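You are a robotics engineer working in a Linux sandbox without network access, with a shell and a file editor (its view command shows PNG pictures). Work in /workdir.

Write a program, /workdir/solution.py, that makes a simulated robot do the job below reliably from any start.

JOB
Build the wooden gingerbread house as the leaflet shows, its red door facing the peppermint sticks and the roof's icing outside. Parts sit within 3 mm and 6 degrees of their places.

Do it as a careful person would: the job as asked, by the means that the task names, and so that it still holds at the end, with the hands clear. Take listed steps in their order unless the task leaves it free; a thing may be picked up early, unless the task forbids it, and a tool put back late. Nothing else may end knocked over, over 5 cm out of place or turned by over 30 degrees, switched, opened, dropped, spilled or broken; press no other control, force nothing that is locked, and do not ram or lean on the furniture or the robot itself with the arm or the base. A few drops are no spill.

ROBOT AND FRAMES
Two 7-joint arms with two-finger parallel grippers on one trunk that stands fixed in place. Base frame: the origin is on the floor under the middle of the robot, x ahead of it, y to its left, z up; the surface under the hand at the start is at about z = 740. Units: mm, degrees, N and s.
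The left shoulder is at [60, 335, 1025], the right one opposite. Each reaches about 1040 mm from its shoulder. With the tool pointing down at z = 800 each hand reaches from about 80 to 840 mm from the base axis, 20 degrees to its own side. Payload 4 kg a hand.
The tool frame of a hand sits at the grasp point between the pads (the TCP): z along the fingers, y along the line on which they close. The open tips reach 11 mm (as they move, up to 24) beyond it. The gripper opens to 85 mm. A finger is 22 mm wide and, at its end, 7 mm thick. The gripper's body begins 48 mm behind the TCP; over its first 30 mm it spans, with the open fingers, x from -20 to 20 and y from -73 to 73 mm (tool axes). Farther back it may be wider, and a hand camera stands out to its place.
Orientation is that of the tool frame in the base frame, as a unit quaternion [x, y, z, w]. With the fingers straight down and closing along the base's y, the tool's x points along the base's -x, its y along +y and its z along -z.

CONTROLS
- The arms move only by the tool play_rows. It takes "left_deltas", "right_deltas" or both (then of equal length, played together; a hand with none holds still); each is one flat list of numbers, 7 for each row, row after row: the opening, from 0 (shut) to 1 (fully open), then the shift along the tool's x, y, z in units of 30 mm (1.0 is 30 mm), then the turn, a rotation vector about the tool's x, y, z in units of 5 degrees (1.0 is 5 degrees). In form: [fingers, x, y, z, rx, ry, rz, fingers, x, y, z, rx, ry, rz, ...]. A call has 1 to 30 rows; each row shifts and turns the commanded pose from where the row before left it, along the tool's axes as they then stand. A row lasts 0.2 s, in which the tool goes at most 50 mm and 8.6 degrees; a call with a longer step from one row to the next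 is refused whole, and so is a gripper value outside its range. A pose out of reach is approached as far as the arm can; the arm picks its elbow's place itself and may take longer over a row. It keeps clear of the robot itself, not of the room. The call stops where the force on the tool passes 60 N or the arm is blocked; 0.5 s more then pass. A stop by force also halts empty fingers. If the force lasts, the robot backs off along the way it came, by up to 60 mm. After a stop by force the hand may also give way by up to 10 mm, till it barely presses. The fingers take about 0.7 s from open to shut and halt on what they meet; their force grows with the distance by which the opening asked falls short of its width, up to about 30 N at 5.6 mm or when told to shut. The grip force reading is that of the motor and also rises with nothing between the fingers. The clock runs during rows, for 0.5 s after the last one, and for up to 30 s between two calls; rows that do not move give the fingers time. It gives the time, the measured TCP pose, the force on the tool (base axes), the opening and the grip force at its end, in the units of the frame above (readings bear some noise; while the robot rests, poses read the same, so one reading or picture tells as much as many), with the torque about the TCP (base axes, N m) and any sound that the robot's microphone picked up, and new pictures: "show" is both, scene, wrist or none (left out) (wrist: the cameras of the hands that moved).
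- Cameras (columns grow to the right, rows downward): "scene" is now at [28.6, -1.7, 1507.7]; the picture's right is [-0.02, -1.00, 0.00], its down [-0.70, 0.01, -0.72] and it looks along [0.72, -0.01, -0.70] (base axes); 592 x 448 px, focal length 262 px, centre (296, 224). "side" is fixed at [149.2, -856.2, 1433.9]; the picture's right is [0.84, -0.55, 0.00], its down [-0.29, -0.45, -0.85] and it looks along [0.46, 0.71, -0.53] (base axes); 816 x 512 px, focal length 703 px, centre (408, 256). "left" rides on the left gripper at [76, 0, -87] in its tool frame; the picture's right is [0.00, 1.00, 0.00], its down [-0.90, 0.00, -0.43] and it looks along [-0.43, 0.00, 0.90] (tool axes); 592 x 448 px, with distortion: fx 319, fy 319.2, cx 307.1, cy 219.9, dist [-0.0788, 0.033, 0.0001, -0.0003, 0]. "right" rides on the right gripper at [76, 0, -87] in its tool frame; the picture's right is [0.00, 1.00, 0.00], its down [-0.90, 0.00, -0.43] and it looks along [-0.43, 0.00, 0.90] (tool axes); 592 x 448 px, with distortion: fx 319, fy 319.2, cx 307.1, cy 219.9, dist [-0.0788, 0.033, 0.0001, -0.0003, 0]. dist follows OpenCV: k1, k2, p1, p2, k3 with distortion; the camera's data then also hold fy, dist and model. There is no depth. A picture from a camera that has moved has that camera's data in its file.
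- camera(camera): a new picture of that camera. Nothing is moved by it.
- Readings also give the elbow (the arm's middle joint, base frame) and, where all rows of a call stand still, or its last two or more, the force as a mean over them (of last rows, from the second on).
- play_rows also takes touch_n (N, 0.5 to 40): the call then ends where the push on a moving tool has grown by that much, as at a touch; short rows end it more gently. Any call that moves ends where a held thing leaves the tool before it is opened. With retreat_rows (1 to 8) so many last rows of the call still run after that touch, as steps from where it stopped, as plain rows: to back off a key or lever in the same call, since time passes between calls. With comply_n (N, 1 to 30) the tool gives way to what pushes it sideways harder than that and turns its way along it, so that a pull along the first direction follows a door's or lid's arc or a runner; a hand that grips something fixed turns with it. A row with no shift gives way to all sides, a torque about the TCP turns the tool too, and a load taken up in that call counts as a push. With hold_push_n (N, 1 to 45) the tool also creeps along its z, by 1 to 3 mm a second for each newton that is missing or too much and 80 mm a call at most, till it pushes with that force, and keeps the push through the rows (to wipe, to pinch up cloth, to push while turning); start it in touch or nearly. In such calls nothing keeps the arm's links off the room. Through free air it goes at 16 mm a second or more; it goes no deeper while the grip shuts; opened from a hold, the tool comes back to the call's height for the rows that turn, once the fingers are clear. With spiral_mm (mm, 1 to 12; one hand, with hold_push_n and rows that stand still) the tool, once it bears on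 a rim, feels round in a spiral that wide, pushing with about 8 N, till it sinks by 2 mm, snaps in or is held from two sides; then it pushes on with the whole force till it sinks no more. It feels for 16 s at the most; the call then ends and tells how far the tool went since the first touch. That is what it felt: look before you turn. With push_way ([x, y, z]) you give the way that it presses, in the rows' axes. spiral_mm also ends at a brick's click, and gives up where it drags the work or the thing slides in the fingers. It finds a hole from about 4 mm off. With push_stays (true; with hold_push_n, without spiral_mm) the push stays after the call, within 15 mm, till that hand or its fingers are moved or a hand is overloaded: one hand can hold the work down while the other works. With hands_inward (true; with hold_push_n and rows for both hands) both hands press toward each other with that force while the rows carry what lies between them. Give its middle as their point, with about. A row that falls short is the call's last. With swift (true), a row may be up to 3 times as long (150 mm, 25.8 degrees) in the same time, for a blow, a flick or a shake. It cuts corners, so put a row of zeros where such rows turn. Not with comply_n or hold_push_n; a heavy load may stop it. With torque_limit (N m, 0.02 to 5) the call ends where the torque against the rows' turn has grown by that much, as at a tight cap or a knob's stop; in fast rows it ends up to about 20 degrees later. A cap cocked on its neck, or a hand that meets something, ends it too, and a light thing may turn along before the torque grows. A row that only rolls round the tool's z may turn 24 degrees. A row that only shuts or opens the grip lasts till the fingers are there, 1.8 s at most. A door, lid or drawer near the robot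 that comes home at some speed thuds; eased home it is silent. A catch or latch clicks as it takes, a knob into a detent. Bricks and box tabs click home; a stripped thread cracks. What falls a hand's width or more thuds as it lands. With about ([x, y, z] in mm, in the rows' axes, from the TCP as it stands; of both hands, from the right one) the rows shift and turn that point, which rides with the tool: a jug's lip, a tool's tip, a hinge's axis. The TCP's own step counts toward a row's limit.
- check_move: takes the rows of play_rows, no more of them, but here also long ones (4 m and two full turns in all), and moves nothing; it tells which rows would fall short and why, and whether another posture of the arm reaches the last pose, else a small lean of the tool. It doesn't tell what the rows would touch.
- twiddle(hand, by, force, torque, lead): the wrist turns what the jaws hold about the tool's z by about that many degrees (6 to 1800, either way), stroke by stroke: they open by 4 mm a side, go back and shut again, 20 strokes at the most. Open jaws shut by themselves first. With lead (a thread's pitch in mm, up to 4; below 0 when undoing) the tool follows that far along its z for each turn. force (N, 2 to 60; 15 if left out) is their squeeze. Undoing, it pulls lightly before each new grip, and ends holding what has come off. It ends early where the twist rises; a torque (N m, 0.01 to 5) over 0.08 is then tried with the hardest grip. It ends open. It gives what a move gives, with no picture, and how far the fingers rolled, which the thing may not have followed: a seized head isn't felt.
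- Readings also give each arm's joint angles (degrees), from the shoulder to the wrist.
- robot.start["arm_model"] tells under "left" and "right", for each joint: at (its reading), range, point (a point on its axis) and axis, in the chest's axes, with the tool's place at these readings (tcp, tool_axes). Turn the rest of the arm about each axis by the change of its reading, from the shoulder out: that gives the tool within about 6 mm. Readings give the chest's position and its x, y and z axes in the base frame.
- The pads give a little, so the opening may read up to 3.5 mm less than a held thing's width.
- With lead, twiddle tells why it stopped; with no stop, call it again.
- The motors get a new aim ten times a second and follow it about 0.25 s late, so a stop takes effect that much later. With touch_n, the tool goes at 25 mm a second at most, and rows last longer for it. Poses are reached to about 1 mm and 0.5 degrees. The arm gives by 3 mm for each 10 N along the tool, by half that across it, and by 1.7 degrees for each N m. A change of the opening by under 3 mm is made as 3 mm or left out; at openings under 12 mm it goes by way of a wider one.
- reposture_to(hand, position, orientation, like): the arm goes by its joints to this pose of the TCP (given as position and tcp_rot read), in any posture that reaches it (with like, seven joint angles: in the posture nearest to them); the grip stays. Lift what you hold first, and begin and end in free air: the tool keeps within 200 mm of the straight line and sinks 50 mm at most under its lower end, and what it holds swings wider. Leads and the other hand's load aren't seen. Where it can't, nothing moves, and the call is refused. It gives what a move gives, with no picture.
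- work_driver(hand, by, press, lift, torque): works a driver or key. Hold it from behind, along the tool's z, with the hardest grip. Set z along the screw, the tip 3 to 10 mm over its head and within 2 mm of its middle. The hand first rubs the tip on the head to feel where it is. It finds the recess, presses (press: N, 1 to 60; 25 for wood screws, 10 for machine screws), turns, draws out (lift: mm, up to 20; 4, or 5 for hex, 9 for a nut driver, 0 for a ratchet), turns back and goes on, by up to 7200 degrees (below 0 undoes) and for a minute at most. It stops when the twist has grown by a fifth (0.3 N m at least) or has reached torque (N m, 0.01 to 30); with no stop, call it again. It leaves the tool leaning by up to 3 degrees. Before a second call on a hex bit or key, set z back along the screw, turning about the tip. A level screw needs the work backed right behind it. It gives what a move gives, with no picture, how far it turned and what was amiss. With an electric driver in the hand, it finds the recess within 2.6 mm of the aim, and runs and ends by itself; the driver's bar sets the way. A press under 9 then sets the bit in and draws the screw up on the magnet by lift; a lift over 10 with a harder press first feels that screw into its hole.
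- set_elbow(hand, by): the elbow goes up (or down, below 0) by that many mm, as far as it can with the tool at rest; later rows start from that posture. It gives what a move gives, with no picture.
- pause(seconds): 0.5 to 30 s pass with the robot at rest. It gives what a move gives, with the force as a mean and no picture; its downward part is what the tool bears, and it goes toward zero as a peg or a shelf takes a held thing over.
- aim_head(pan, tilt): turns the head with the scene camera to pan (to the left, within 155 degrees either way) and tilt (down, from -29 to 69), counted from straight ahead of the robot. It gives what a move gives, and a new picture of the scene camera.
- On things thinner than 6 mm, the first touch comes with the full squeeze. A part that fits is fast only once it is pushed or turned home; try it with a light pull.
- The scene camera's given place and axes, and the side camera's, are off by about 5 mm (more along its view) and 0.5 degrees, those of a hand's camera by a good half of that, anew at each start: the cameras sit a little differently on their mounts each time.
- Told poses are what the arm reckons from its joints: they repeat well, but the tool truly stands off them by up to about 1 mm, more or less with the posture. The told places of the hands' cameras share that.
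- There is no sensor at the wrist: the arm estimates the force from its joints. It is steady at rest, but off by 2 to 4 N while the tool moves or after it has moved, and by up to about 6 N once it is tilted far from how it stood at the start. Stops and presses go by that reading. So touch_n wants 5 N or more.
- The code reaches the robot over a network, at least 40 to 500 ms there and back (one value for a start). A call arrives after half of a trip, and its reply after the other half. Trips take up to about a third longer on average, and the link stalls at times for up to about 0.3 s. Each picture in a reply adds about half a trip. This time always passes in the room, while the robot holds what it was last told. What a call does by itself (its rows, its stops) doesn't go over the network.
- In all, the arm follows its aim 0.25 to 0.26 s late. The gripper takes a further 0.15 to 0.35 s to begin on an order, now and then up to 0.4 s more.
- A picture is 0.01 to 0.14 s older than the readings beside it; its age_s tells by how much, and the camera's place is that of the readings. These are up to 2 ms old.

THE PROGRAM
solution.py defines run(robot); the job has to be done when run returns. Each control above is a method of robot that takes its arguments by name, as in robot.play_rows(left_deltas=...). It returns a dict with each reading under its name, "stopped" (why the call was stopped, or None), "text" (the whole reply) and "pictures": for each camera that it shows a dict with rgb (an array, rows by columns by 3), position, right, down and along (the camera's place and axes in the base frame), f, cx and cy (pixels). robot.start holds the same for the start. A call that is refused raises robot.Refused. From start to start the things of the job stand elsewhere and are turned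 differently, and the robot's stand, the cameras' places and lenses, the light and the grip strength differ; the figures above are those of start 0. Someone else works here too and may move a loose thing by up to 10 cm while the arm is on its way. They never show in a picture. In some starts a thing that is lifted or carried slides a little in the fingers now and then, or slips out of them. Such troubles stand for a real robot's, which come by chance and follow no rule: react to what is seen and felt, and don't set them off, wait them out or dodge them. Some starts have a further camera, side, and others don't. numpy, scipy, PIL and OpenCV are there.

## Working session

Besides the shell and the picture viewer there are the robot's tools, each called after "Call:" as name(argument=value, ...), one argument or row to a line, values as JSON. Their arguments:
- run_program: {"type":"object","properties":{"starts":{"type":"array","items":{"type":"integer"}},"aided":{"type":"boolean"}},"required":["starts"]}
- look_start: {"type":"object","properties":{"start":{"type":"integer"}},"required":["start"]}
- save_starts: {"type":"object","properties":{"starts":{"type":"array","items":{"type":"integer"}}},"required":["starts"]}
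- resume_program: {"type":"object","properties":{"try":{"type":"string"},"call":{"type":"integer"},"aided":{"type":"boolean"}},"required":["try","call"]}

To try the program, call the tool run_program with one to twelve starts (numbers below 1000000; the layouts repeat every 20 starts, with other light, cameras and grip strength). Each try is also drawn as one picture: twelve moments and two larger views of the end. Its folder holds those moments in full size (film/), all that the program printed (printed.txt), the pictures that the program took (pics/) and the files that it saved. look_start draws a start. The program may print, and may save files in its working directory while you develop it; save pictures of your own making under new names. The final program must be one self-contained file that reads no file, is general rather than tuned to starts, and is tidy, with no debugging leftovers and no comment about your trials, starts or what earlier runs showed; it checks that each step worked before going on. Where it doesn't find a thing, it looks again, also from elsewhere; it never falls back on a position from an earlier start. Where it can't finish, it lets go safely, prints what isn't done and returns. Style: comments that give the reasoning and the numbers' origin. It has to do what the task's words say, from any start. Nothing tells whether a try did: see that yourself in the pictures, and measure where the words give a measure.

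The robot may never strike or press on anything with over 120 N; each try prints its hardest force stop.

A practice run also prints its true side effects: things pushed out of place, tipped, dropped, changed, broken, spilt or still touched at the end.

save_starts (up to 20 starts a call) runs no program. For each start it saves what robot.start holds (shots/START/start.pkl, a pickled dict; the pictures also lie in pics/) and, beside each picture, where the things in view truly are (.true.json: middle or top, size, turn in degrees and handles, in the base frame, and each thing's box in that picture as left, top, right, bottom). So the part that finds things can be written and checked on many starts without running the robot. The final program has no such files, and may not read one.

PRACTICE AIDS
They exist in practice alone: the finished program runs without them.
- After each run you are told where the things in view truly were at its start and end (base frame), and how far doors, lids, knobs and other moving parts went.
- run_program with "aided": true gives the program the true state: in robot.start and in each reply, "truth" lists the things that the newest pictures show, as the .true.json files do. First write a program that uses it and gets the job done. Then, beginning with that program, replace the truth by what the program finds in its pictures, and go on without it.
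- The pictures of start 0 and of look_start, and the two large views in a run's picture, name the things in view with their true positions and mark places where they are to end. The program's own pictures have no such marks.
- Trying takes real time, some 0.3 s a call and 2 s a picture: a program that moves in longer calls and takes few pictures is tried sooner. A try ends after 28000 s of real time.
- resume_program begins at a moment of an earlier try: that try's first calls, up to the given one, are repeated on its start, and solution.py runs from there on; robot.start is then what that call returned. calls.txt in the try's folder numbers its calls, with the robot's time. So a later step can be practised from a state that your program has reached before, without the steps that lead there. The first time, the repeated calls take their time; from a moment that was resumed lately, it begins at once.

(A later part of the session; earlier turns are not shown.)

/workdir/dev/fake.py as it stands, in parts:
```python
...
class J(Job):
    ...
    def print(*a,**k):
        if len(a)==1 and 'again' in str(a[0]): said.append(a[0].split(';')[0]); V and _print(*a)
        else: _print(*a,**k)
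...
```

Call:
run_program(
  starts=[210,211,212,213,214,215,216,217,218,219],
)

```text
start 210: the program ran to its end; ended at 734 s after 423 calls; force stops 0; side effects: none; picture: runs/055_start210/film.png
truly, at the start (base frame, mm): door gable middle [462.0, 250.0, 825.0], turned -90.0 degrees; window gable middle [514.0, 250.0, 825.0], turned -90.0 degrees; side wall panel middle [414.0, 250.0, 799.0], turned -90.0 degrees; side wall panel middle [364.0, 250.0, 799.0], turned -90.0 degrees; roof panel middle [517.0, -250.0, 801.0], turned -90.0 degrees; roof panel middle [467.0, -250.0, 801.0], turned -90.0 degrees; chimney middle [404.0, -250.0, 792.0], turned -90.0 degrees; fir tree middle [309.0, 290.0, 802.0], turned -90.0 degrees; fir tree middle [309.0, 210.0, 802.0], turned -90.0 degrees; peppermint stick middle [364.0, -195.0, 790.0], turned -90.0 degrees; peppermint stick middle [364.0, -305.0, 790.0], turned -90.0 degrees; red gumdrop middle [309.0, -305.0, 777.0], turned -90.0 degrees; yellow gumdrop middle [309.0, -195.0, 777.0], turned -90.0 degrees; green gumdrop middle [309.0, -250.0, 777.0], turned -90.0 degrees; slotted block middle [409.0, 250.0, 763.0], turned -90.0 degrees; slotted block middle [409.0, -250.0, 763.0], turned -90.0 degrees
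truly, at the end (base frame, mm): door gable middle [382.0, 0.0, 827.0], turned -90.0 degrees; window gable middle [474.0, 1.0, 827.0], turned -90.0 degrees; side wall panel middle [429.0, -49.0, 801.0], turned 180.0 degrees; side wall panel middle [429.0, 50.0, 801.0], turned -180.0 degrees; roof panel middle [430.0, 33.0, 865.0], turned -180.0 degrees; roof panel middle [429.0, -32.0, 865.0], turned 0.0 degrees; chimney middle [429.0, 0.0, 902.0], turned -90.0 degrees; fir tree middle [377.0, -98.0, 804.0], turned -90.0 degrees; fir tree middle [377.0, 99.0, 804.0], turned -90.0 degrees; peppermint stick middle [352.0, 32.0, 792.0], turned 0.0 degrees; peppermint stick middle [352.0, -32.0, 792.0], turned 0.0 degrees; red gumdrop middle [323.0, 80.0, 779.0], turned -30.0 degrees; yellow gumdrop middle [319.0, 0.0, 779.0], turned 0.0 degrees; green gumdrop middle [323.0, -79.0, 779.0], turned 16.0 degrees; slotted block middle [409.0, -250.0, 763.0], turned -90.0 degrees; slotted block middle [409.0, 250.0, 763.0], turned -90.0 degrees
The house is built.

start 211: the program ran to its end; ended at 738 s after 422 calls; force stops 0; side effects: none; picture: runs/055_start211/film.png
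truly, at the start (base frame, mm): door gable middle [462.0, 300.0, 825.0], turned -90.0 degrees; window gable middle [514.0, 300.0, 825.0], turned -90.0 degrees; side wall panel middle [414.0, 300.0, 799.0], turned -90.0 degrees; side wall panel middle [364.0, 300.0, 799.0], turned -90.0 degrees; roof panel middle [517.0, -200.0, 801.0], turned -90.0 degrees; roof panel middle [467.0, -200.0, 801.0], turned -90.0 degrees; chimney middle [404.0, -200.0, 792.0], turned -90.0 degrees; fir tree middle [309.0, 340.0, 802.0], turned -90.0 degrees; fir tree middle [309.0, 260.0, 802.0], turned -90.0 degrees; peppermint stick middle [364.0, -145.0, 790.0], turned -90.0 degrees; peppermint stick middle [364.0, -255.0, 790.0], turned -90.0 degrees; red gumdrop middle [309.0, -255.0, 777.0], turned -90.0 degrees; yellow gumdrop middle [309.0, -145.0, 777.0], turned -90.0 degrees; green gumdrop middle [309.0, -200.0, 777.0], turned -90.0 degrees; slotted block middle [409.0, -200.0, 763.0], turned -90.0 degrees; gingerbread house leaflet middle [755.0, -218.0, 873.0], turned -70.0 degrees
truly, at the end (base frame, mm): door gable middle [382.0, 50.0, 827.0], turned -90.0 degrees; window gable middle [474.0, 50.0, 827.0], turned -90.0 degrees; side wall panel middle [429.0, 0.0, 801.0], turned 180.0 degrees; side wall panel middle [429.0, 100.0, 801.0], turned 180.0 degrees; roof panel middle [429.0, 83.0, 865.0], turned 180.0 degrees; roof panel middle [428.0, 17.0, 865.0], turned 0.0 degrees; chimney middle [429.0, 50.0, 902.0], turned -90.0 degrees; fir tree middle [377.0, -48.0, 804.0], turned -90.0 degrees; fir tree middle [377.0, 148.0, 804.0], turned -90.0 degrees; peppermint stick middle [352.0, 82.0, 792.0], turned 0.0 degrees; peppermint stick middle [352.0, 18.0,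 792.0], turned 1.0 degrees; red gumdrop middle [323.0, 130.0, 779.0], turned -30.0 degrees; yellow gumdrop middle [319.0, 50.0, 779.0], turned 0.0 degrees; green gumdrop middle [323.0, -30.0, 779.0], turned 15.0 degrees; slotted block middle [409.0, 300.0, 763.0], turned -90.0 degrees; slotted block middle [409.0, -200.0, 763.0], turned -90.0 degrees
The house is built.

start 212: the program ran to its end; ended at 776 s after 489 calls; force stops 0; side effects: none; picture: runs/055_start212/film.png
truly, at the start (base frame, mm): door gable middle [462.0, 250.0, 825.0], turned -90.0 degrees; window gable middle [514.0, 250.0, 825.0], turned -90.0 degrees; side wall panel middle [414.0, 250.0, 799.0], turned -90.0 degrees; side wall panel middle [364.0, 250.0, 799.0], turned -90.0 degrees; roof panel middle [517.0, -250.0, 801.0], turned -90.0 degrees; roof panel middle [467.0, -250.0, 801.0], turned -90.0 degrees; chimney middle [404.0, -250.0, 792.0], turned -90.0 degrees; fir tree middle [309.0, 290.0, 802.0], turned -90.0 degrees; fir tree middle [309.0, 210.0, 802.0], turned -90.0 degrees; peppermint stick middle [364.0, -195.0, 790.0], turned -90.0 degrees; peppermint stick middle [364.0, -305.0, 790.0], turned -90.0 degrees; red gumdrop middle [309.0, -305.0, 777.0], turned -90.0 degrees; yellow gumdrop middle [309.0, -195.0, 777.0], turned -90.0 degrees; green gumdrop middle [309.0, -250.0, 777.0], turned -90.0 degrees; slotted block middle [409.0, 250.0, 763.0], turned -90.0 degrees; slotted block middle [409.0, -250.0, 763.0], turned -90.0 degrees
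truly, at the end (base frame, mm): door gable middle [382.0, 0.0, 827.0], turned -90.0 degrees; window gable middle [475.0, 0.0, 827.0], turned -90.0 degrees; side wall panel middle [429.0, -50.0, 801.0], turned 180.0 degrees; side wall panel middle [429.0, 50.0, 801.0], turned -180.0 degrees; roof panel middle [429.0, 33.0, 865.0], turned 180.0 degrees; roof panel middle [428.0, -33.0, 865.0], turned 0.0 degrees; chimney middle [429.0, 0.0, 902.0], turned -90.0 degrees; fir tree middle [377.0, -98.0, 804.0], turned -90.0 degrees; fir tree middle [377.0, 98.0, 804.0], turned -90.0 degrees; peppermint stick middle [352.0, 32.0, 792.0], turned -25.0 degrees; peppermint stick middle [352.0, -32.0, 792.0], turned 0.0 degrees; red gumdrop middle [323.0, 80.0, 779.0], turned -29.0 degrees; yellow gumdrop middle [319.0, 0.0, 779.0], turned 0.0 degrees; green gumdrop middle [323.0, -80.0, 779.0], turned 15.0 degrees; slotted block middle [409.0, 250.0, 763.0], turned -90.0 degrees; slotted block middle [408.0, -250.0, 763.0], turned -90.0 degrees
the right tree slipped out of the fingers; trying again
The house is built.

start 213: the program ran to its end; ended at 647 s after 448 calls; force stops 0; side effects: none; picture: runs/055_start213/film.png
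truly, at the start (base frame, mm): door gable middle [462.0, 250.0, 825.0], turned -90.0 degrees; window gable middle [514.0, 250.0, 825.0], turned -90.0 degrees; side wall panel middle [414.0, 250.0, 799.0], turned -90.0 degrees; side wall panel middle [364.0, 250.0, 799.0], turned -90.0 degrees; roof panel middle [517.0, -250.0, 801.0], turned -90.0 degrees; roof panel middle [467.0, -250.0, 801.0], turned -90.0 degrees; chimney middle [404.0, -250.0, 792.0], turned -90.0 degrees; fir tree middle [309.0, 290.0, 802.0], turned -90.0 degrees; fir tree middle [309.0, 210.0, 802.0], turned -90.0 degrees; peppermint stick middle [364.0, -195.0, 790.0], turned -90.0 degrees; peppermint stick middle [364.0, -305.0, 790.0], turned -90.0 degrees; red gumdrop middle [309.0, -305.0, 777.0], turned -90.0 degrees; yellow gumdrop middle [309.0, -195.0, 777.0], turned -90.0 degrees; green gumdrop middle [309.0, -250.0, 777.0], turned -90.0 degrees; slotted block middle [409.0, -250.0, 763.0], turned -90.0 degrees; slotted block middle [409.0, 250.0, 763.0], turned -90.0 degrees
truly, at the end (base frame, mm): door gable middle [382.0, 0.0, 827.0], turned -90.0 degrees; window gable middle [474.0, 0.0, 827.0], turned -90.0 degrees; side wall panel middle [429.0, -50.0, 801.0], turned 180.0 degrees; side wall panel middle [429.0, 50.0, 801.0], turned -180.0 degrees; roof panel middle [429.0, 33.0, 865.0], turned -180.0 degrees; roof panel middle [429.0, -33.0, 865.0], turned 0.0 degrees; chimney middle [429.0, 0.0, 902.0], turned -90.0 degrees; fir tree middle [377.0, -98.0, 804.0], turned -90.0 degrees; fir tree middle [377.0, 99.0, 804.0], turned -90.0 degrees; peppermint stick middle [352.0, 32.0, 792.0], turned 0.0 degrees; peppermint stick middle [352.0, -32.0, 792.0], turned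 1.0 degrees; red gumdrop middle [323.0, 80.0, 779.0], turned -30.0 degrees; yellow gumdrop middle [319.0, 0.0, 779.0], turned 0.0 degrees; green gumdrop middle [323.0, -80.0, 779.0], turned 16.0 degrees; slotted block middle [409.0, 250.0, 763.0], turned -90.0 degrees; slotted block middle [409.0, -250.0, 763.0], turned -90.0 degrees
The house is built.

start 214: the program ran to its end; ended at 647 s after 471 calls; force stops 0; side effects: none; picture: runs/055_start214/film.png
truly, at the start (base frame, mm): door gable middle [462.0, 300.0, 825.0], turned -90.0 degrees; window gable middle [514.0, 300.0, 825.0], turned -90.0 degrees; side wall panel middle [414.0, 300.0, 799.0], turned -90.0 degrees; side wall panel middle [364.0, 300.0, 799.0], turned -90.0 degrees; roof panel middle [517.0, -200.0, 801.0], turned -90.0 degrees; roof panel middle [467.0, -200.0, 801.0], turned -90.0 degrees; chimney middle [404.0, -200.0, 792.0], turned -90.0 degrees; fir tree middle [309.0, 340.0, 802.0], turned -90.0 degrees; fir tree middle [309.0, 260.0, 802.0], turned -90.0 degrees; peppermint stick middle [364.0, -145.0, 790.0], turned -90.0 degrees; peppermint stick middle [364.0, -255.0, 790.0], turned -90.0 degrees; red gumdrop middle [309.0, -255.0, 777.0], turned -90.0 degrees; yellow gumdrop middle [309.0, -145.0, 777.0], turned -90.0 degrees; green gumdrop middle [309.0, -200.0, 777.0], turned -90.0 degrees; slotted block middle [409.0, 300.0, 763.0], turned -90.0 degrees; slotted block middle [409.0, -200.0, 763.0], turned -90.0 degrees
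truly, at the end (base frame, mm): door gable middle [382.0, 50.0, 827.0], turned -90.0 degrees; window gable middle [474.0, 50.0, 827.0], turned -90.0 degrees; side wall panel middle [429.0, 0.0, 801.0], turned -180.0 degrees; side wall panel middle [429.0, 100.0, 801.0], turned -180.0 degrees; roof panel middle [430.0, 83.0, 865.0], turned 180.0 degrees; roof panel middle [429.0, 17.0, 865.0], turned 0.0 degrees; chimney middle [429.0, 50.0, 902.0], turned -90.0 degrees; fir tree middle [377.0, -48.0, 804.0], turned -90.0 degrees; fir tree middle [377.0, 148.0, 804.0], turned -90.0 degrees; peppermint stick middle [352.0, 83.0, 792.0], turned 0.0 degrees; peppermint stick middle [352.0, 18.0, 792.0], turned 0.0 degrees; red gumdrop middle [323.0, 130.0, 779.0], turned -30.0 degrees; yellow gumdrop middle [319.0, 50.0, 779.0], turned -1.0 degrees; green gumdrop middle [323.0, -30.0, 779.0], turned 15.0 degrees; slotted block middle [409.0, 300.0, 763.0], turned -90.0 degrees; slotted block middle [409.0, -200.0, 763.0], turned -90.0 degrees
The house is built.

start 215: the program ran to its end; ended at 632 s after 444 calls; force stops 0; side effects: none; picture: runs/055_start215/film.png
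truly, at the start (base frame, mm): door gable middle [562.0, 350.0, 825.0], turned -90.0 degrees; window gable middle [614.0, 350.0, 825.0], turned -90.0 degrees; side wall panel middle [514.0, 350.0, 799.0], turned -90.0 degrees; side wall panel middle [464.0, 350.0, 799.0], turned -90.0 degrees; roof panel middle [617.0, -150.0, 801.0], turned -90.0 degrees; roof panel middle [567.0, -150.0, 801.0], turned -90.0 degrees; chimney middle [504.0, -150.0, 792.0], turned -90.0 degrees; fir tree middle [409.0, 390.0, 802.0], turned -90.0 degrees; fir tree middle [409.0, 310.0, 802.0], turned -90.0 degrees; peppermint stick middle [464.0, -95.0, 790.0], turned -90.0 degrees; peppermint stick middle [464.0, -205.0, 790.0], turned -90.0 degrees; red gumdrop middle [409.0, -205.0, 777.0], turned -90.0 degrees; yellow gumdrop middle [409.0, -95.0, 777.0], turned -90.0 degrees; green gumdrop middle [409.0, -150.0, 777.0], turned -90.0 degrees; slotted block middle [509.0, -150.0, 763.0], turned -90.0 degrees; slotted block middle [509.0, 350.0, 763.0], turned -90.0 degrees
truly, at the end (base frame, mm): door gable middle [482.0, 100.0, 827.0], turned -90.0 degrees; window gable middle [574.0, 100.0, 827.0], turned -90.0 degrees; side wall panel middle [529.0, 50.0, 801.0], turned -180.0 degrees; side wall panel middle [529.0, 150.0, 801.0], turned 180.0 degrees; roof panel middle [530.0, 133.0, 865.0], turned 180.0 degrees; roof panel middle [529.0, 67.0, 865.0], turned 0.0 degrees; chimney middle [530.0, 100.0, 902.0], turned -90.0 degrees; fir tree middle [477.0, 2.0, 804.0], turned -90.0 degrees; fir tree middle [477.0, 198.0, 804.0], turned -90.0 degrees; peppermint stick middle [452.0, 132.0, 792.0], turned 0.0 degrees; peppermint stick middle [452.0, 68.0, 792.0], turned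 42.0 degrees; red gumdrop middle [423.0, 180.0, 779.0], turned -28.0 degrees; yellow gumdrop middle [419.0, 100.0, 779.0], turned 0.0 degrees; green gumdrop middle [423.0, 21.0, 779.0], turned 16.0 degrees; slotted block middle [507.0, 350.0, 763.0], turned -90.0 degrees; slotted block middle [509.0, -150.0, 763.0], turned -90.0 degrees
The house is built.

start 216: the program ran to its end; ended at 693 s after 418 calls; force stops 0; side effects: none; picture: runs/055_start216/film.png
truly, at the start (base frame, mm): door gable middle [512.0, 200.0, 825.0], turned -90.0 degrees; window gable middle [564.0, 200.0, 825.0], turned -90.0 degrees; side wall panel middle [464.0, 200.0, 799.0], turned -90.0 degrees; side wall panel middle [414.0, 200.0, 799.0], turned -90.0 degrees; roof panel middle [567.0, -300.0, 801.0], turned -90.0 degrees; roof panel middle [517.0, -300.0, 801.0], turned -90.0 degrees; chimney middle [454.0, -300.0, 792.0], turned -90.0 degrees; fir tree middle [359.0, 240.0, 802.0], turned -90.0 degrees; fir tree middle [359.0, 160.0, 802.0], turned -90.0 degrees; peppermint stick middle [414.0, -245.0, 790.0], turned -90.0 degrees; peppermint stick middle [414.0, -355.0, 790.0], turned -90.0 degrees; red gumdrop middle [359.0, -355.0, 777.0], turned -90.0 degrees; yellow gumdrop middle [359.0, -245.0, 777.0], turned -90.0 degrees; green gumdrop middle [359.0, -300.0, 777.0], turned -90.0 degrees; slotted block middle [459.0, -300.0, 763.0], turned -90.0 degrees; snow base middle [449.0, -50.0, 764.0], turned -90.0 degrees
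truly, at the end (base frame, mm): door gable middle [432.0, -49.0, 827.0], turned -90.0 degrees; window gable middle [524.0, -50.0, 827.0], turned -90.0 degrees; side wall panel middle [479.0, -100.0, 801.0], turned -180.0 degrees; side wall panel middle [479.0, 0.0, 801.0], turned 180.0 degrees; roof panel middle [480.0, -17.0, 865.0], turned 180.0 degrees; roof panel middle [479.0, -82.0, 865.0], turned 0.0 degrees; chimney middle [479.0, -50.0, 902.0], turned -90.0 degrees; fir tree middle [427.0, -148.0, 804.0], turned -90.0 degrees; fir tree middle [427.0, 48.0, 804.0], turned -90.0 degrees; peppermint stick middle [402.0, -18.0, 792.0], turned 0.0 degrees; peppermint stick middle [402.0, -82.0, 792.0], turned 0.0 degrees; red gumdrop middle [373.0, 30.0, 779.0], turned -30.0 degrees; yellow gumdrop middle [369.0, -50.0, 779.0], turned 0.0 degrees; green gumdrop middle [373.0, -130.0, 779.0], turned 15.0 degrees; slotted block middle [459.0, -300.0, 763.0], turned -90.0 degrees; slotted block middle [459.0, 200.0, 763.0], turned -90.0 degrees
The house is built.

start 217: the program ran to its end; ended at 717 s after 426 calls; force stops 0; side effects: none; picture: runs/055_start217/film.png
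truly, at the start (base frame, mm): door gable middle [462.0, 250.0, 825.0], turned -90.0 degrees; window gable middle [514.0, 250.0, 825.0], turned -90.0 degrees; side wall panel middle [414.0, 250.0, 799.0], turned -90.0 degrees; side wall panel middle [364.0, 250.0, 799.0], turned -90.0 degrees; roof panel middle [517.0, -250.0, 801.0], turned -90.0 degrees; roof panel middle [467.0, -250.0, 801.0], turned -90.0 degrees; chimney middle [404.0, -250.0, 792.0], turned -90.0 degrees; fir tree middle [309.0, 290.0, 802.0], turned -90.0 degrees; fir tree middle [309.0, 210.0, 802.0], turned -90.0 degrees; peppermint stick middle [364.0, -195.0, 790.0], turned -90.0 degrees; peppermint stick middle [364.0, -305.0, 790.0], turned -90.0 degrees; red gumdrop middle [309.0, -305.0, 777.0], turned -90.0 degrees; yellow gumdrop middle [309.0, -195.0, 777.0], turned -90.0 degrees; green gumdrop middle [309.0, -250.0, 777.0], turned -90.0 degrees; gingerbread house leaflet middle [701.0, -205.0, 873.0], turned -85.0 degrees; slotted block middle [409.0, -250.0, 763.0], turned -90.0 degrees
truly, at the end (base frame, mm): door gable middle [382.0, 0.0, 827.0], turned -90.0 degrees; window gable middle [474.0, 1.0, 827.0], turned -90.0 degrees; side wall panel middle [429.0, -50.0, 801.0], turned 180.0 degrees; side wall panel middle [429.0, 50.0, 801.0], turned -180.0 degrees; roof panel middle [429.0, 33.0, 865.0], turned -180.0 degrees; roof panel middle [429.0, -32.0, 865.0], turned 0.0 degrees; chimney middle [428.0, 0.0, 902.0], turned -90.0 degrees; fir tree middle [377.0, -98.0, 804.0], turned -90.0 degrees; fir tree middle [377.0, 98.0, 804.0], turned -90.0 degrees; peppermint stick middle [352.0, 32.0, 792.0], turned 0.0 degrees; peppermint stick middle [352.0, -31.0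, 792.0], turned 0.0 degrees; red gumdrop middle [323.0, 80.0, 779.0], turned -31.0 degrees; yellow gumdrop middle [319.0, 1.0, 779.0], turned 0.0 degrees; green gumdrop middle [323.0, -79.0, 779.0], turned 15.0 degrees; slotted block middle [409.0, -250.0, 763.0], turned -90.0 degrees; slotted block middle [409.0, 250.0, 763.0], turned -90.0 degrees
The house is built.

start 218: the program ran to its end; ended at 712 s after 434 calls; force stops 0; side effects: none; picture: runs/055_start218/film.png
truly, at the start (base frame, mm): door gable middle [512.0, 200.0, 825.0], turned -90.0 degrees; window gable middle [564.0, 200.0, 825.0], turned -90.0 degrees; side wall panel middle [464.0, 200.0, 799.0], turned -90.0 degrees; side wall panel middle [414.0, 200.0, 799.0], turned -90.0 degrees; roof panel middle [567.0, -300.0, 801.0], turned -90.0 degrees; roof panel middle [517.0, -300.0, 801.0], turned -90.0 degrees; chimney middle [454.0, -300.0, 792.0], turned -90.0 degrees; fir tree middle [359.0, 240.0, 802.0], turned -90.0 degrees; fir tree middle [359.0, 160.0, 802.0], turned -90.0 degrees; peppermint stick middle [414.0, -245.0, 790.0], turned -90.0 degrees; peppermint stick middle [414.0, -355.0, 790.0], turned -90.0 degrees; red gumdrop middle [359.0, -355.0, 777.0], turned -90.0 degrees; yellow gumdrop middle [359.0, -245.0, 777.0], turned -90.0 degrees; green gumdrop middle [359.0, -300.0, 777.0], turned -90.0 degrees; slotted block middle [459.0, 200.0, 763.0], turned -90.0 degrees; slotted block middle [459.0, -300.0, 763.0], turned -90.0 degrees
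truly, at the end (base frame, mm): door gable middle [432.0, -50.0, 827.0], turned -90.0 degrees; window gable middle [524.0, -50.0, 827.0], turned -90.0 degrees; side wall panel middle [479.0, -100.0, 801.0], turned 180.0 degrees; side wall panel middle [479.0, 0.0, 801.0], turned -180.0 degrees; roof panel middle [480.0, -17.0, 865.0], turned -180.0 degrees; roof panel middle [478.0, -83.0, 865.0], turned 0.0 degrees; chimney middle [479.0, -50.0, 902.0], turned -90.0 degrees; fir tree middle [427.0, -148.0, 804.0], turned -90.0 degrees; fir tree middle [427.0, 48.0, 804.0], turned -90.0 degrees; peppermint stick middle [402.0, -18.0, 792.0], turned 0.0 degrees; peppermint stick middle [402.0, -81.0, 792.0], turned -1.0 degrees; red gumdrop middle [373.0, 31.0, 779.0], turned -29.0 degrees; yellow gumdrop middle [369.0, -50.0, 779.0], turned 0.0 degrees; green gumdrop middle [373.0, -130.0, 779.0], turned 15.0 degrees; slotted block middle [459.0, 200.0, 763.0], turned -90.0 degrees; slotted block middle [459.0, -300.0, 763.0], turned -90.0 degrees
The house is built.

start 219: the program ran to its end; ended at 798 s after 392 calls; force stops 0; side effects: none; picture: runs/055_start219/film.png
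truly, at the start (base frame, mm): door gable middle [462.0, 150.0, 825.0], turned -90.0 degrees; window gable middle [514.0, 150.0, 825.0], turned -90.0 degrees; side wall panel middle [414.0, 150.0, 799.0], turned -90.0 degrees; side wall panel middle [364.0, 150.0, 799.0], turned -90.0 degrees; roof panel middle [517.0, -350.0, 801.0], turned -90.0 degrees; roof panel middle [467.0, -350.0, 801.0], turned -90.0 degrees; chimney middle [404.0, -350.0, 792.0], turned -90.0 degrees; fir tree middle [309.0, 190.0, 802.0], turned -90.0 degrees; fir tree middle [309.0, 110.0, 802.0], turned -90.0 degrees; peppermint stick middle [364.0, -295.0, 790.0], turned -90.0 degrees; peppermint stick middle [364.0, -405.0, 790.0], turned -90.0 degrees; red gumdrop middle [309.0, -405.0, 777.0], turned -90.0 degrees; yellow gumdrop middle [309.0, -295.0, 777.0], turned -90.0 degrees; green gumdrop middle [309.0, -350.0, 777.0], turned -90.0 degrees; slotted block middle [409.0, 150.0, 763.0], turned -90.0 degrees; slotted block middle [409.0, -350.0, 763.0], turned -90.0 degrees
truly, at the end (base frame, mm): door gable middle [382.0, -100.0, 827.0], turned -90.0 degrees; window gable middle [474.0, -100.0, 827.0], turned -90.0 degrees; side wall panel middle [429.0, -150.0, 801.0], turned -180.0 degrees; side wall panel middle [429.0, -50.0, 801.0], turned 180.0 degrees; roof panel middle [430.0, -67.0, 865.0], turned 180.0 degrees; roof panel middle [428.0, -133.0, 865.0], turned 0.0 degrees; chimney middle [429.0, -100.0, 902.0], turned -90.0 degrees; fir tree middle [309.0, 190.0, 802.0], turned -90.0 degrees; fir tree middle [309.0, 110.0, 802.0], turned -90.0 degrees; peppermint stick middle [125.0, -121.0, 52.0], turned 86.0 degrees; peppermint stick middle [364.0, -405.0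, 790.0], turned -90.0 degrees; red gumdrop middle [309.0, -405.0, 777.0], turned -90.0 degrees; yellow gumdrop middle [309.0, -295.0, 777.0], turned -90.0 degrees; green gumdrop middle [309.0, -350.0, 777.0], turned -90.0 degrees; slotted block middle [409.0, -350.0, 763.0], turned -90.0 degrees; slotted block middle [409.0, 150.0, 763.0], turned -90.0 degrees
truly, parts that move: red gift box left inner wall turns from 90 (shut) to 0 (open) degrees: 0 at the start, 0 to 0 on the way, 0 at the end
the left stick slipped out of the fingers; trying again
Not finished: the left stick is nowhere on the table. Not done: left stick, right stick, left tree, right tree, red gumdrop, yellow gumdrop, green gumdrop.
```

View /workdir/runs/055_start219/film.png

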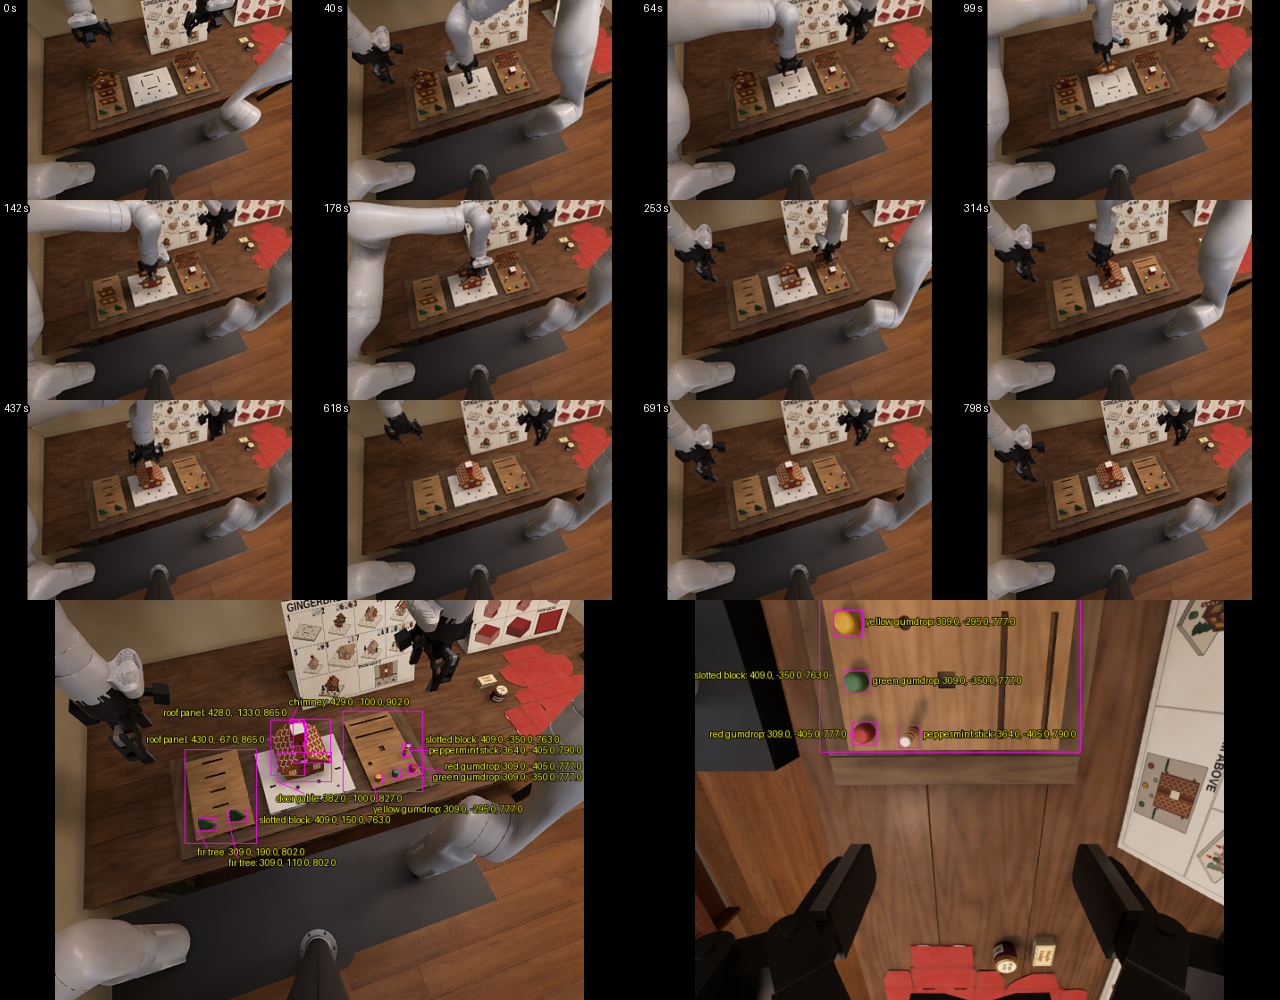

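```bash
cd /workdir; ls runs/055_start219; ls runs/055_start219/pics | wc -l; grep -n -i -E "left the|leaves|slip|thud|held" runs/055_start219/calls.txt | head; sed -n 1,3p runs/055_start219/calls.txt | cut -c1-200; sed -n 222,262p runs/055_start219/calls.txt | cut -c1-160
```

```text
calls.txt
film
film.png
pics
printed.txt
solution.py
154
1 1.4 s check_move
2 5.2 s play_rows
3 8.5 s reposture_to
222 368.9 s play_rows
223 370.1 s play_rows
224 371.4 s pause
225 371.7 s camera
226 373.9 s play_rows
227 377.3 s play_rows
228 379.1 s play_rows
229 380.8 s play_rows
230 382.0 s pause
231 382.3 s camera
232 382.8 s check_move
233 385.4 s play_rows
234 386.7 s pause
235 387.0 s camera
236 388.8 s play_rows
237 391.0 s play_rows
238 392.4 s play_rows
239 393.8 s play_rows
240 395.2 s play_rows
241 395.7 s check_move
242 399.3 s play_rows
243 399.7 s check_move
244 403.5 s play_rows
245 404.9 s reposture_to
246 405.3 s check_move
247 409.9 s play_rows
248 411.2 s pause
249 411.4 s camera
250 411.9 s check_move
251 416.4 s play_rows
252 417.6 s pause
253 417.9 s camera
254 418.5 s check_move
255 422.9 s play_rows
256 424.2 s pause
257 424.5 s camera
258 437.2 s check_move
259 440.8 s play_rows
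260 441.1 s check_move
261 446.5 s play_rows
262 447.8 s pause
```

```bash
cd /workdir; cat dev/mid3.py; cat > solution.py <<'EOF'
import numpy as np
def run(robot):
    r = robot.start
    print(r['text'][:900])
    for k in range(5):
        r = robot.camera(camera='right' if k % 2 == 0 else 'scene')
        print(r.get('time_s'), [(t['name'], np.round(t['centre']).tolist(), t.get('tilt')) for t in r.get('truth', []) if 'stick' in t['name']])
EOF
```

```text
# ======== dev only: sets the state up by hand for a resume of a plain try
import json
def _pic(run, n):
    import glob
    f = glob.glob('/workdir/runs/%s/pics/%03d_*.png' % (run, n))[0]
    d = json.load(open(f.replace('.png', '.json'))); d['rgb'] = cv2.imread(f)[:, :, ::-1].copy(); return d
def _restore(s, run, base, right, left):
    s.lay_out(shift(*base))
    for arm, ns in ((s.right, right), (s.left, left)):
        pics = iter(ns)
        def look(a):
            v = View(_pic(run, next(pics)), a.mount, a.white, a.world)
            v.hands = [Body('hand', gripper(50), v.told @ inverse(Arm.CAMERA))]; return v
        s.look, s.travel = look, lambda *a, **k: None
        s.calibrate(arm, None if arm is s.right else s.kit.base.pose)
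        if arm is s.right: s.lay_out(s.kit.base.pose)
        del s.look, s.travel
    for arm in s.arms:
        arm.read(s.robot.start); arm.opening = arm.width; arm.is_wound_up = False
def _prepare(s, attempt):
    _restore(s, '047_start206', (449, 50, 774), (12, 18, 23, 28), (35, 40, 45, 50))
    for p in s.kit.parts[:5]: p.parent, p.local, p.state = s.kit.base, p.place, 'placed'
    p, arm = s.kit.parts[5], s.right
    g = placing_grasps(p, -1)[0]
    p.parent, p.local, p.state = arm.hand, inverse(g.pose), 'held'
    arm.load, arm.grasp, arm.opening = p, g, 0
Job.prepare = _prepare
```

Call:
resume_program(
  try="055_start219",
  call=242,
  aided=true,
)

```text
start 219: the program ran to its end; ended at 402 s after 5 calls; force stops 0; side effects: none; picture: runs/056_start219/film.png
truly, at the start (base frame, mm): door gable middle [462.0, 150.0, 825.0], turned -90.0 degrees; window gable middle [514.0, 150.0, 825.0], turned -90.0 degrees; side wall panel middle [414.0, 150.0, 799.0], turned -90.0 degrees; side wall panel middle [364.0, 150.0, 799.0], turned -90.0 degrees; roof panel middle [517.0, -350.0, 801.0], turned -90.0 degrees; roof panel middle [467.0, -350.0, 801.0], turned -90.0 degrees; chimney middle [404.0, -350.0, 792.0], turned -90.0 degrees; fir tree middle [309.0, 190.0, 802.0], turned -90.0 degrees; fir tree middle [309.0, 110.0, 802.0], turned -90.0 degrees; peppermint stick middle [364.0, -295.0, 790.0], turned -90.0 degrees; peppermint stick middle [364.0, -405.0, 790.0], turned -90.0 degrees; red gumdrop middle [309.0, -405.0, 777.0], turned -90.0 degrees; yellow gumdrop middle [309.0, -295.0, 777.0], turned -90.0 degrees; green gumdrop middle [309.0, -350.0, 777.0], turned -90.0 degrees; slotted block middle [409.0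, 150.0, 763.0], turned -90.0 degrees; slotted block middle [409.0, -350.0, 763.0], turned -90.0 degrees
truly, at the end (base frame, mm): door gable middle [382.0, -100.0, 827.0], turned -90.0 degrees; window gable middle [474.0, -100.0, 827.0], turned -90.0 degrees; side wall panel middle [429.0, -150.0, 801.0], turned -180.0 degrees; side wall panel middle [429.0, -50.0, 801.0], turned 180.0 degrees; roof panel middle [430.0, -67.0, 865.0], turned 180.0 degrees; roof panel middle [428.0, -133.0, 865.0], turned 0.0 degrees; chimney middle [429.0, -100.0, 902.0], turned -90.0 degrees; fir tree middle [309.0, 190.0, 802.0], turned -90.0 degrees; fir tree middle [309.0, 110.0, 802.0], turned -90.0 degrees; peppermint stick middle [125.0, -122.0, 52.0], turned 86.0 degrees; peppermint stick middle [364.0, -405.0, 790.0], turned -90.0 degrees; red gumdrop middle [309.0, -405.0, 777.0], turned -90.0 degrees; yellow gumdrop middle [309.0, -295.0, 777.0], turned -90.0 degrees; green gumdrop middle [309.0, -350.0, 777.0], turned -90.0 degrees; snow base middle [399.0, -100.0, 764.0], turned -90.0 degrees; oak pastry board middle [409.0, -100.0, 747.0], turned -90.0 degrees
time_s: 399.3
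left_position: [428.6, 209.8, 1014.3]
left_tcp_rot: [0.707, -0.707, -0.002, 0.002]
left_force: [1.0, -1.6, -2.2]
left_ft_torque: [0.28, 0.11, -0.15]
left_grip_width: 85.3
left_grasp_force: 0.0
left_joint angles: [-21.8, 20.8, -54.0, 96.3, 17.5, 72.1, 54.1]
left_elbow: [192.1, 391.0, 1419.9]
right_position: [327.0, -87.0, 904.2]
right_tcp_rot: [0.081, 0.991, -0.004, 0.11]
right_force: [-1.3, 0.4, -2.2]
right_ft_torque: [-0.11, -0.22, -0.13]
right_grip_width: 0.0
right_grasp_force: 17.5
right_joint angles: [5.1, 26.2, -61.2, 120.5, 46.3, 51.5, 76.4]
right_elbow: [241.0, -323.2, 1405.1]
right joints allow a turn about the tool's z of: [340.0, -120.0]
chest position: [-0.2, -0.3, 1024.8]
chest axes: [[1.0, 0.0, 0.0], [0.0, 1.0, 0.0], [0.0, 0.0, 1.0]]
head pan, tilt: [-17.5, 66.7]
stopped in row 15 (right hand): the held thing left the tool; the commanded pose is now the measure
None [('peppermint stick', [214.0, -112.0, 747.0], 90), ('peppermint stick', [364.0, -405.0, 790.0], 0)]
None [('peppermint stick', [151.0, -113.0, 147.0], 148), ('peppermint stick', [364.0, -405.0, 790.0], 0)]
None [('peppermint stick', [125.0, -122.0, 52.0], 90), ('peppermint stick', [364.0, -405.0, 790.0], 0)]
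None [('peppermint stick', [125.0, -122.0, 52.0], 90), ('peppermint stick', [364.0, -405.0, 790.0], 0)]
None [('peppermint stick', [125.0, -122.0, 52.0], 90), ('peppermint stick', [364.0, -405.0, 790.0], 0)]
```

```bash
cd /workdir; cp keep/solution_055.py solution.py; ls runs | tail -2
```

```text
055_start219
056_start219
```

```bash
cd /workdir; for d in runs/022* runs/023* runs/036* runs/045* runs/046* runs/047* runs/055*; do [ -f $d/printed.txt ] && grep -H -E "slipped|Not fin" $d/printed.txt | cut -c6-130; done; ls runs | cut -d_ -f1 | uniq -c | tr '\n' ' '; echo; cat src/d_kit.py | sed -n 1,135p
```

```text
022_start60/printed.txt:the right stick slipped out of the fingers; trying again
022_start61/printed.txt:the left wall slipped out of the fingers; trying again
022_start63/printed.txt:the red gumdrop slipped out of the fingers; trying again
023_start60/printed.txt:the green gumdrop slipped out of the fingers; trying again
036_start177/printed.txt:the chimney slipped out of the fingers; trying again
036_start179/printed.txt:the right tree slipped out of the fingers; trying again
036_start179/printed.txt:the right tree slipped out of the fingers; trying again
036_start179/printed.txt:Not finished: the right tree gave trouble too often. Not done: right tree, red gumdrop, yellow gumdr
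046_start193/printed.txt:the chimney slipped out of the fingers; trying again
047_start206/printed.txt:Not finished: the door gable is nowhere on the table. Not done: door gable, right wall, left wall, r
055_start212/printed.txt:the right tree slipped out of the fingers; trying again
055_start219/printed.txt:the left stick slipped out of the fingers; trying again
055_start219/printed.txt:Not finished: the left stick is nowhere on the table. Not done: left stick, right stick, left tree, 
      1 002       1 003       1 004       1 005       1 006       1 007       3 008       4 009       1 010       2 011       1 012       8 013       1 014       6 015      12 016       2 017       3 018       4 019       4 020       4 021      10 022       8 023      10 024       1 025       8 026       6 027       1 028       1 029       1 030       6 031       1 032       1 033       6 034       2 035      10 036       1 037       1 038       1 039       1 040       1 041       1 042       6 043       4 044      10 045      10 046      10 047       1 048       1 049       1 050       1 051       1 052       4 053       4 054      10 055       1 056 


# ---------------------------------------------------------------- the kit

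BASE_Z = 774.0      # first guess of the base's top: table 740, pastry board 14, base 20
HOUSE_X = 30.0      # the middle of the house, on the base


class Part(Body):
    """A part of the house. It starts at `seat` on its block; `place` is its pose on the base."""

    def __init__(self, name, kind, shape, block, seat, place):
        super().__init__(name, shape, seat, block)
        self.kind, self.block, self.seat, self.place = kind, block, seat, place
        self.is_round = kind in ('stick', 'gumdrop')
        # The turns about its own upright after which it looks the same.
        self.turns = range(0, 360, 15) if self.is_round else (0,) if kind == 'roof' or 'door' in name else (0, 180)
        self.state = 'waiting'      # then held and placed; after a fall, lost and then loose
        self.is_pinpointed = False  # while loose: seen closely, and not touched since
        self.troubles = 0
        self.earlier_troubles = 0   # those from before it was last picked up

    def off(self, home):
        """How far its middle is from where it would be at this pose, and how far it is turned: mm and degrees."""
        mm = np.linalg.norm(self.middle - apply(home, self.shape.middle))
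        if self.is_round:
            upright = self.pose[:3, 2] @ home[:3, 2]
            return mm, np.degrees(np.arccos(min(1, abs(upright) if self.kind == 'stick' else upright)))
        return mm, min(apart(self.pose, home @ turn(z=yaw))[1] for yaw in self.turns)


def roof_place(side, slope=SLOPE):
    """A roof panel with its foot in the hooks of one side (1 is the left), at this slope."""
    return (shift(HOUSE_X, side * HOOK[0], HOOK[1]) @ turn(z=-90 * side) @ turn(y=90 - SLOPE)
            @ shift(z=PLATE * np.sin(np.radians(slope - SLOPE))) @ turn(y=SLOPE - slope) @ shift(-PLATE / 2, 0, TAB))


class Kit:
    """The base, the two slotted blocks and the parts, in the order of the leaflet's steps.

    The base's x axis points from the sticks' holes to the house, so the door looks along -x.
    `where` is the base's pose; the blocks' poses are first guesses, which the pictures then correct.
    """

    def __init__(self, where):
        self.base = Body('snow base', snow_base(), where)
        self.board = Body('board', Shape([box('board', (-160, 160), (-380, 380), (-14, 0))]), where @ shift(10, 0, -20))
        self.table = Body('table', Shape([box('table', (-210, 600), (-1500, 630), (-40, 0))]), shift(z=-14), self.board)
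        # The leaflets lean back somewhere behind the board, and a wall runs along the table's left end.
        leaflets = Solid('room', *([(220, y, 0), (280, y, 260), (500, y, 260), (500, y, 0)] for y in (-900, 150)))
        side_wall = box('room', (-900, 600), (630, 700), (-40, 1200))
        self.backdrop = Body('backdrop', Shape([leaflets, side_wall]), np.eye(4), self.board)
        left = Body('left block', slotted_block(
            [slot(x, 0, 6.8, width) for x, width in ((105, 60.8), (55, 60.8), (5, 44.8), (-45, 44.8))]
            + [slot(-100, y, 6.8, 16.8) for y in (-40, 40)]), where @ shift(10, 250, -2))
        right = Body('right block', slotted_block(
            [slot(105, 0, 6.8, 125.8), slot(55, 0, 6.8, 125.8), slot(-5, 0, 16.8, 14.8)]
            + [circle(-45, y, 6.4) for y in (-55, 55)]
            + [circle(-100, y, 4.4) for y in (-55, 0, 55)]), where @ shift(10, -250, -2))
        self.holders = [self.base, left, right]
        self.parts = [
            Part('window gable', 'gable', gable(False), left, shift(105), shift(75)),
            Part('door gable', 'gable', gable(True), left, shift(55), shift(-15)),
            Part('right wall', 'wall', wall(), left, shift(5), shift(HOUSE_X, -50) @ turn(z=-90)),
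            Part('left wall', 'wall', wall(), left, shift(-45), shift(HOUSE_X, 50) @ turn(z=-90)),
            Part('right roof panel', 'roof', roof(), right, shift(55), roof_place(-1)),
            Part('left roof panel', 'roof', roof(), right, shift(105), roof_place(1)),
            Part('chimney', 'chimney', chimney(), right, shift(-5), shift(HOUSE_X, 0, 108.5)),
            Part('left stick', 'stick', stick(), right, shift(-45, 55), shift(-47, 32)),
            Part('right stick', 'stick', stick(), right, shift(-45, -55), shift(-47, -32)),
            Part('left tree', 'tree', tree(), left, shift(-100, -40), shift(-22, 98)),
            Part('right tree', 'tree', tree(), left, shift(-100, 40), shift(-22, -98)),
            Part('red gumdrop', 'gumdrop', gumdrop('red'), right, shift(-100, -55), shift(-76, 80)),
            Part('yellow gumdrop', 'gumdrop', gumdrop('yellow'), right, shift(-100, 55), shift(-80, 0)),
            Part('green gumdrop', 'gumdrop', gumdrop('green'), right, shift(-100, 0), shift(-76, -80))]

    def on(self, holder):
        return [part for part in self.parts if part.parent is holder]

    @property
    def bodies(self):
        """Everything whose place is known."""
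        known = [part for part in self.parts if part.state != 'lost']
        return [self.table, self.backdrop, self.board, *self.holders, *known]


# ---------------------------------------------------------------- grasps

class Grasp(typing.NamedTuple):
    """The tool's pose in a part's frame, the opening to come with, and the width between the pads."""
    pose: np.ndarray
    opening: float
    width: float
    for_placing: bool = False


def placing_grasps(part, side):
    """How the hand of this side holds a part to place it: from above, in each of its like turns."""
    height, aside, tilt, opening, width = dict(
        gable=(98, 0, 0, 32, 6), wall=(58, 0, 0, 26, 6), tree=(58, 0, 0, 26, 6),
        roof=(66, 22, 0, 26, 6),            # beside the notch
        chimney=(50, 0, 0, 50, 30),
        stick=(50, 7, -14, 30, 12),         # for these the hand leans back from the roof's overhang
        gumdrop=(30.5, 4, -12, 36, 21))[part.kind]
    tool = FINGERS_DOWN @ turn(y=tilt) @ shift(aside)
    return [Grasp(shift(z=height) @ turn(z=yaw + 90 * side) @ tool, opening, width, True) for yaw in part.turns]


def pinches(part):
    """Where a part has two parallel faces: a pose midway between them, with y across them, and their distance."""
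    across = dict(x=turn(z=90), y=turn(), z=turn(x=90))
    listed = dict(
        gable=[(0, 0, -6, 'y', 60)],
        wall=[(0, 0, -6, 'y', 44), (0, 0, 27, 'z', 78), (0, 30, 33, 'z', 66), (0, -30, 33, 'z', 66),
              (0, 0, 22, 'y', 81.8)],
        tree=[(0, 0, -6, 'y', 16), (0, 0, 0, 'y', 23.6)],
        roof=[*((5.5, y, 27.5, 'z', 8) for y in (-25, 0, 25)),
              *((0, y, 29.5, 'z', 83) for y in (-56, -40, -24, 24, 40, 56)), (0, 0, 24, 'z', 72)],
        chimney=[(0, 0, -4, 'x', 16), (0, 0, -4, 'y', 14), (0, 0, 30, 'x', 29.6), (0, 0, 24, 'y', 32),
                 (0, 0, 19.75, 'z', 63.5)],
        stick=[(0, 0, z, 'y', 12) for z in (-4, 8, 24, 40)] + [(0, 0, 17.75, 'z', 59.5)],
        gumdrop=[(0, 0, -6, 'y', 8), (0, 0, 7, 'y', 21.5), (0, 0, 4.5, 'z', 32)])[part.kind]
    if part.kind in ('gable', 'wall', 'tree', 'roof'):
        listed += [(0, y, z, 'x', PLATE) for y in range(-54, 55, 18) for z in range(-4, 110, 18)
                   if (part.shape.heights(np.insert(circle(y, z, 4, 4), 0, 0, 1)) < 0).all()]
    spins = [0]
    if part.is_round:       # all round if it stands; as it lies, level across it, a little off that, and square to it
        spins = np.arange(0, 180, 30) if abs(part.pose[2, 2]) > 0.8 else vec(0, 20, -20, 90)
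        spins = spins + np.degrees(np.arctan2(part.pose[2, 1], part.pose[2, 0]))
    return [(turn(z=spin) @ shift(x, y, z) @ across[axis], width) for x, y, z, axis, width in listed
            for spin in (spins if axis == 'y' else spins[:1])]


def shallow_grasps(part):
    """Tool poses all round each pinch, with the fingertips only just at it, and the pinch's width."""
```

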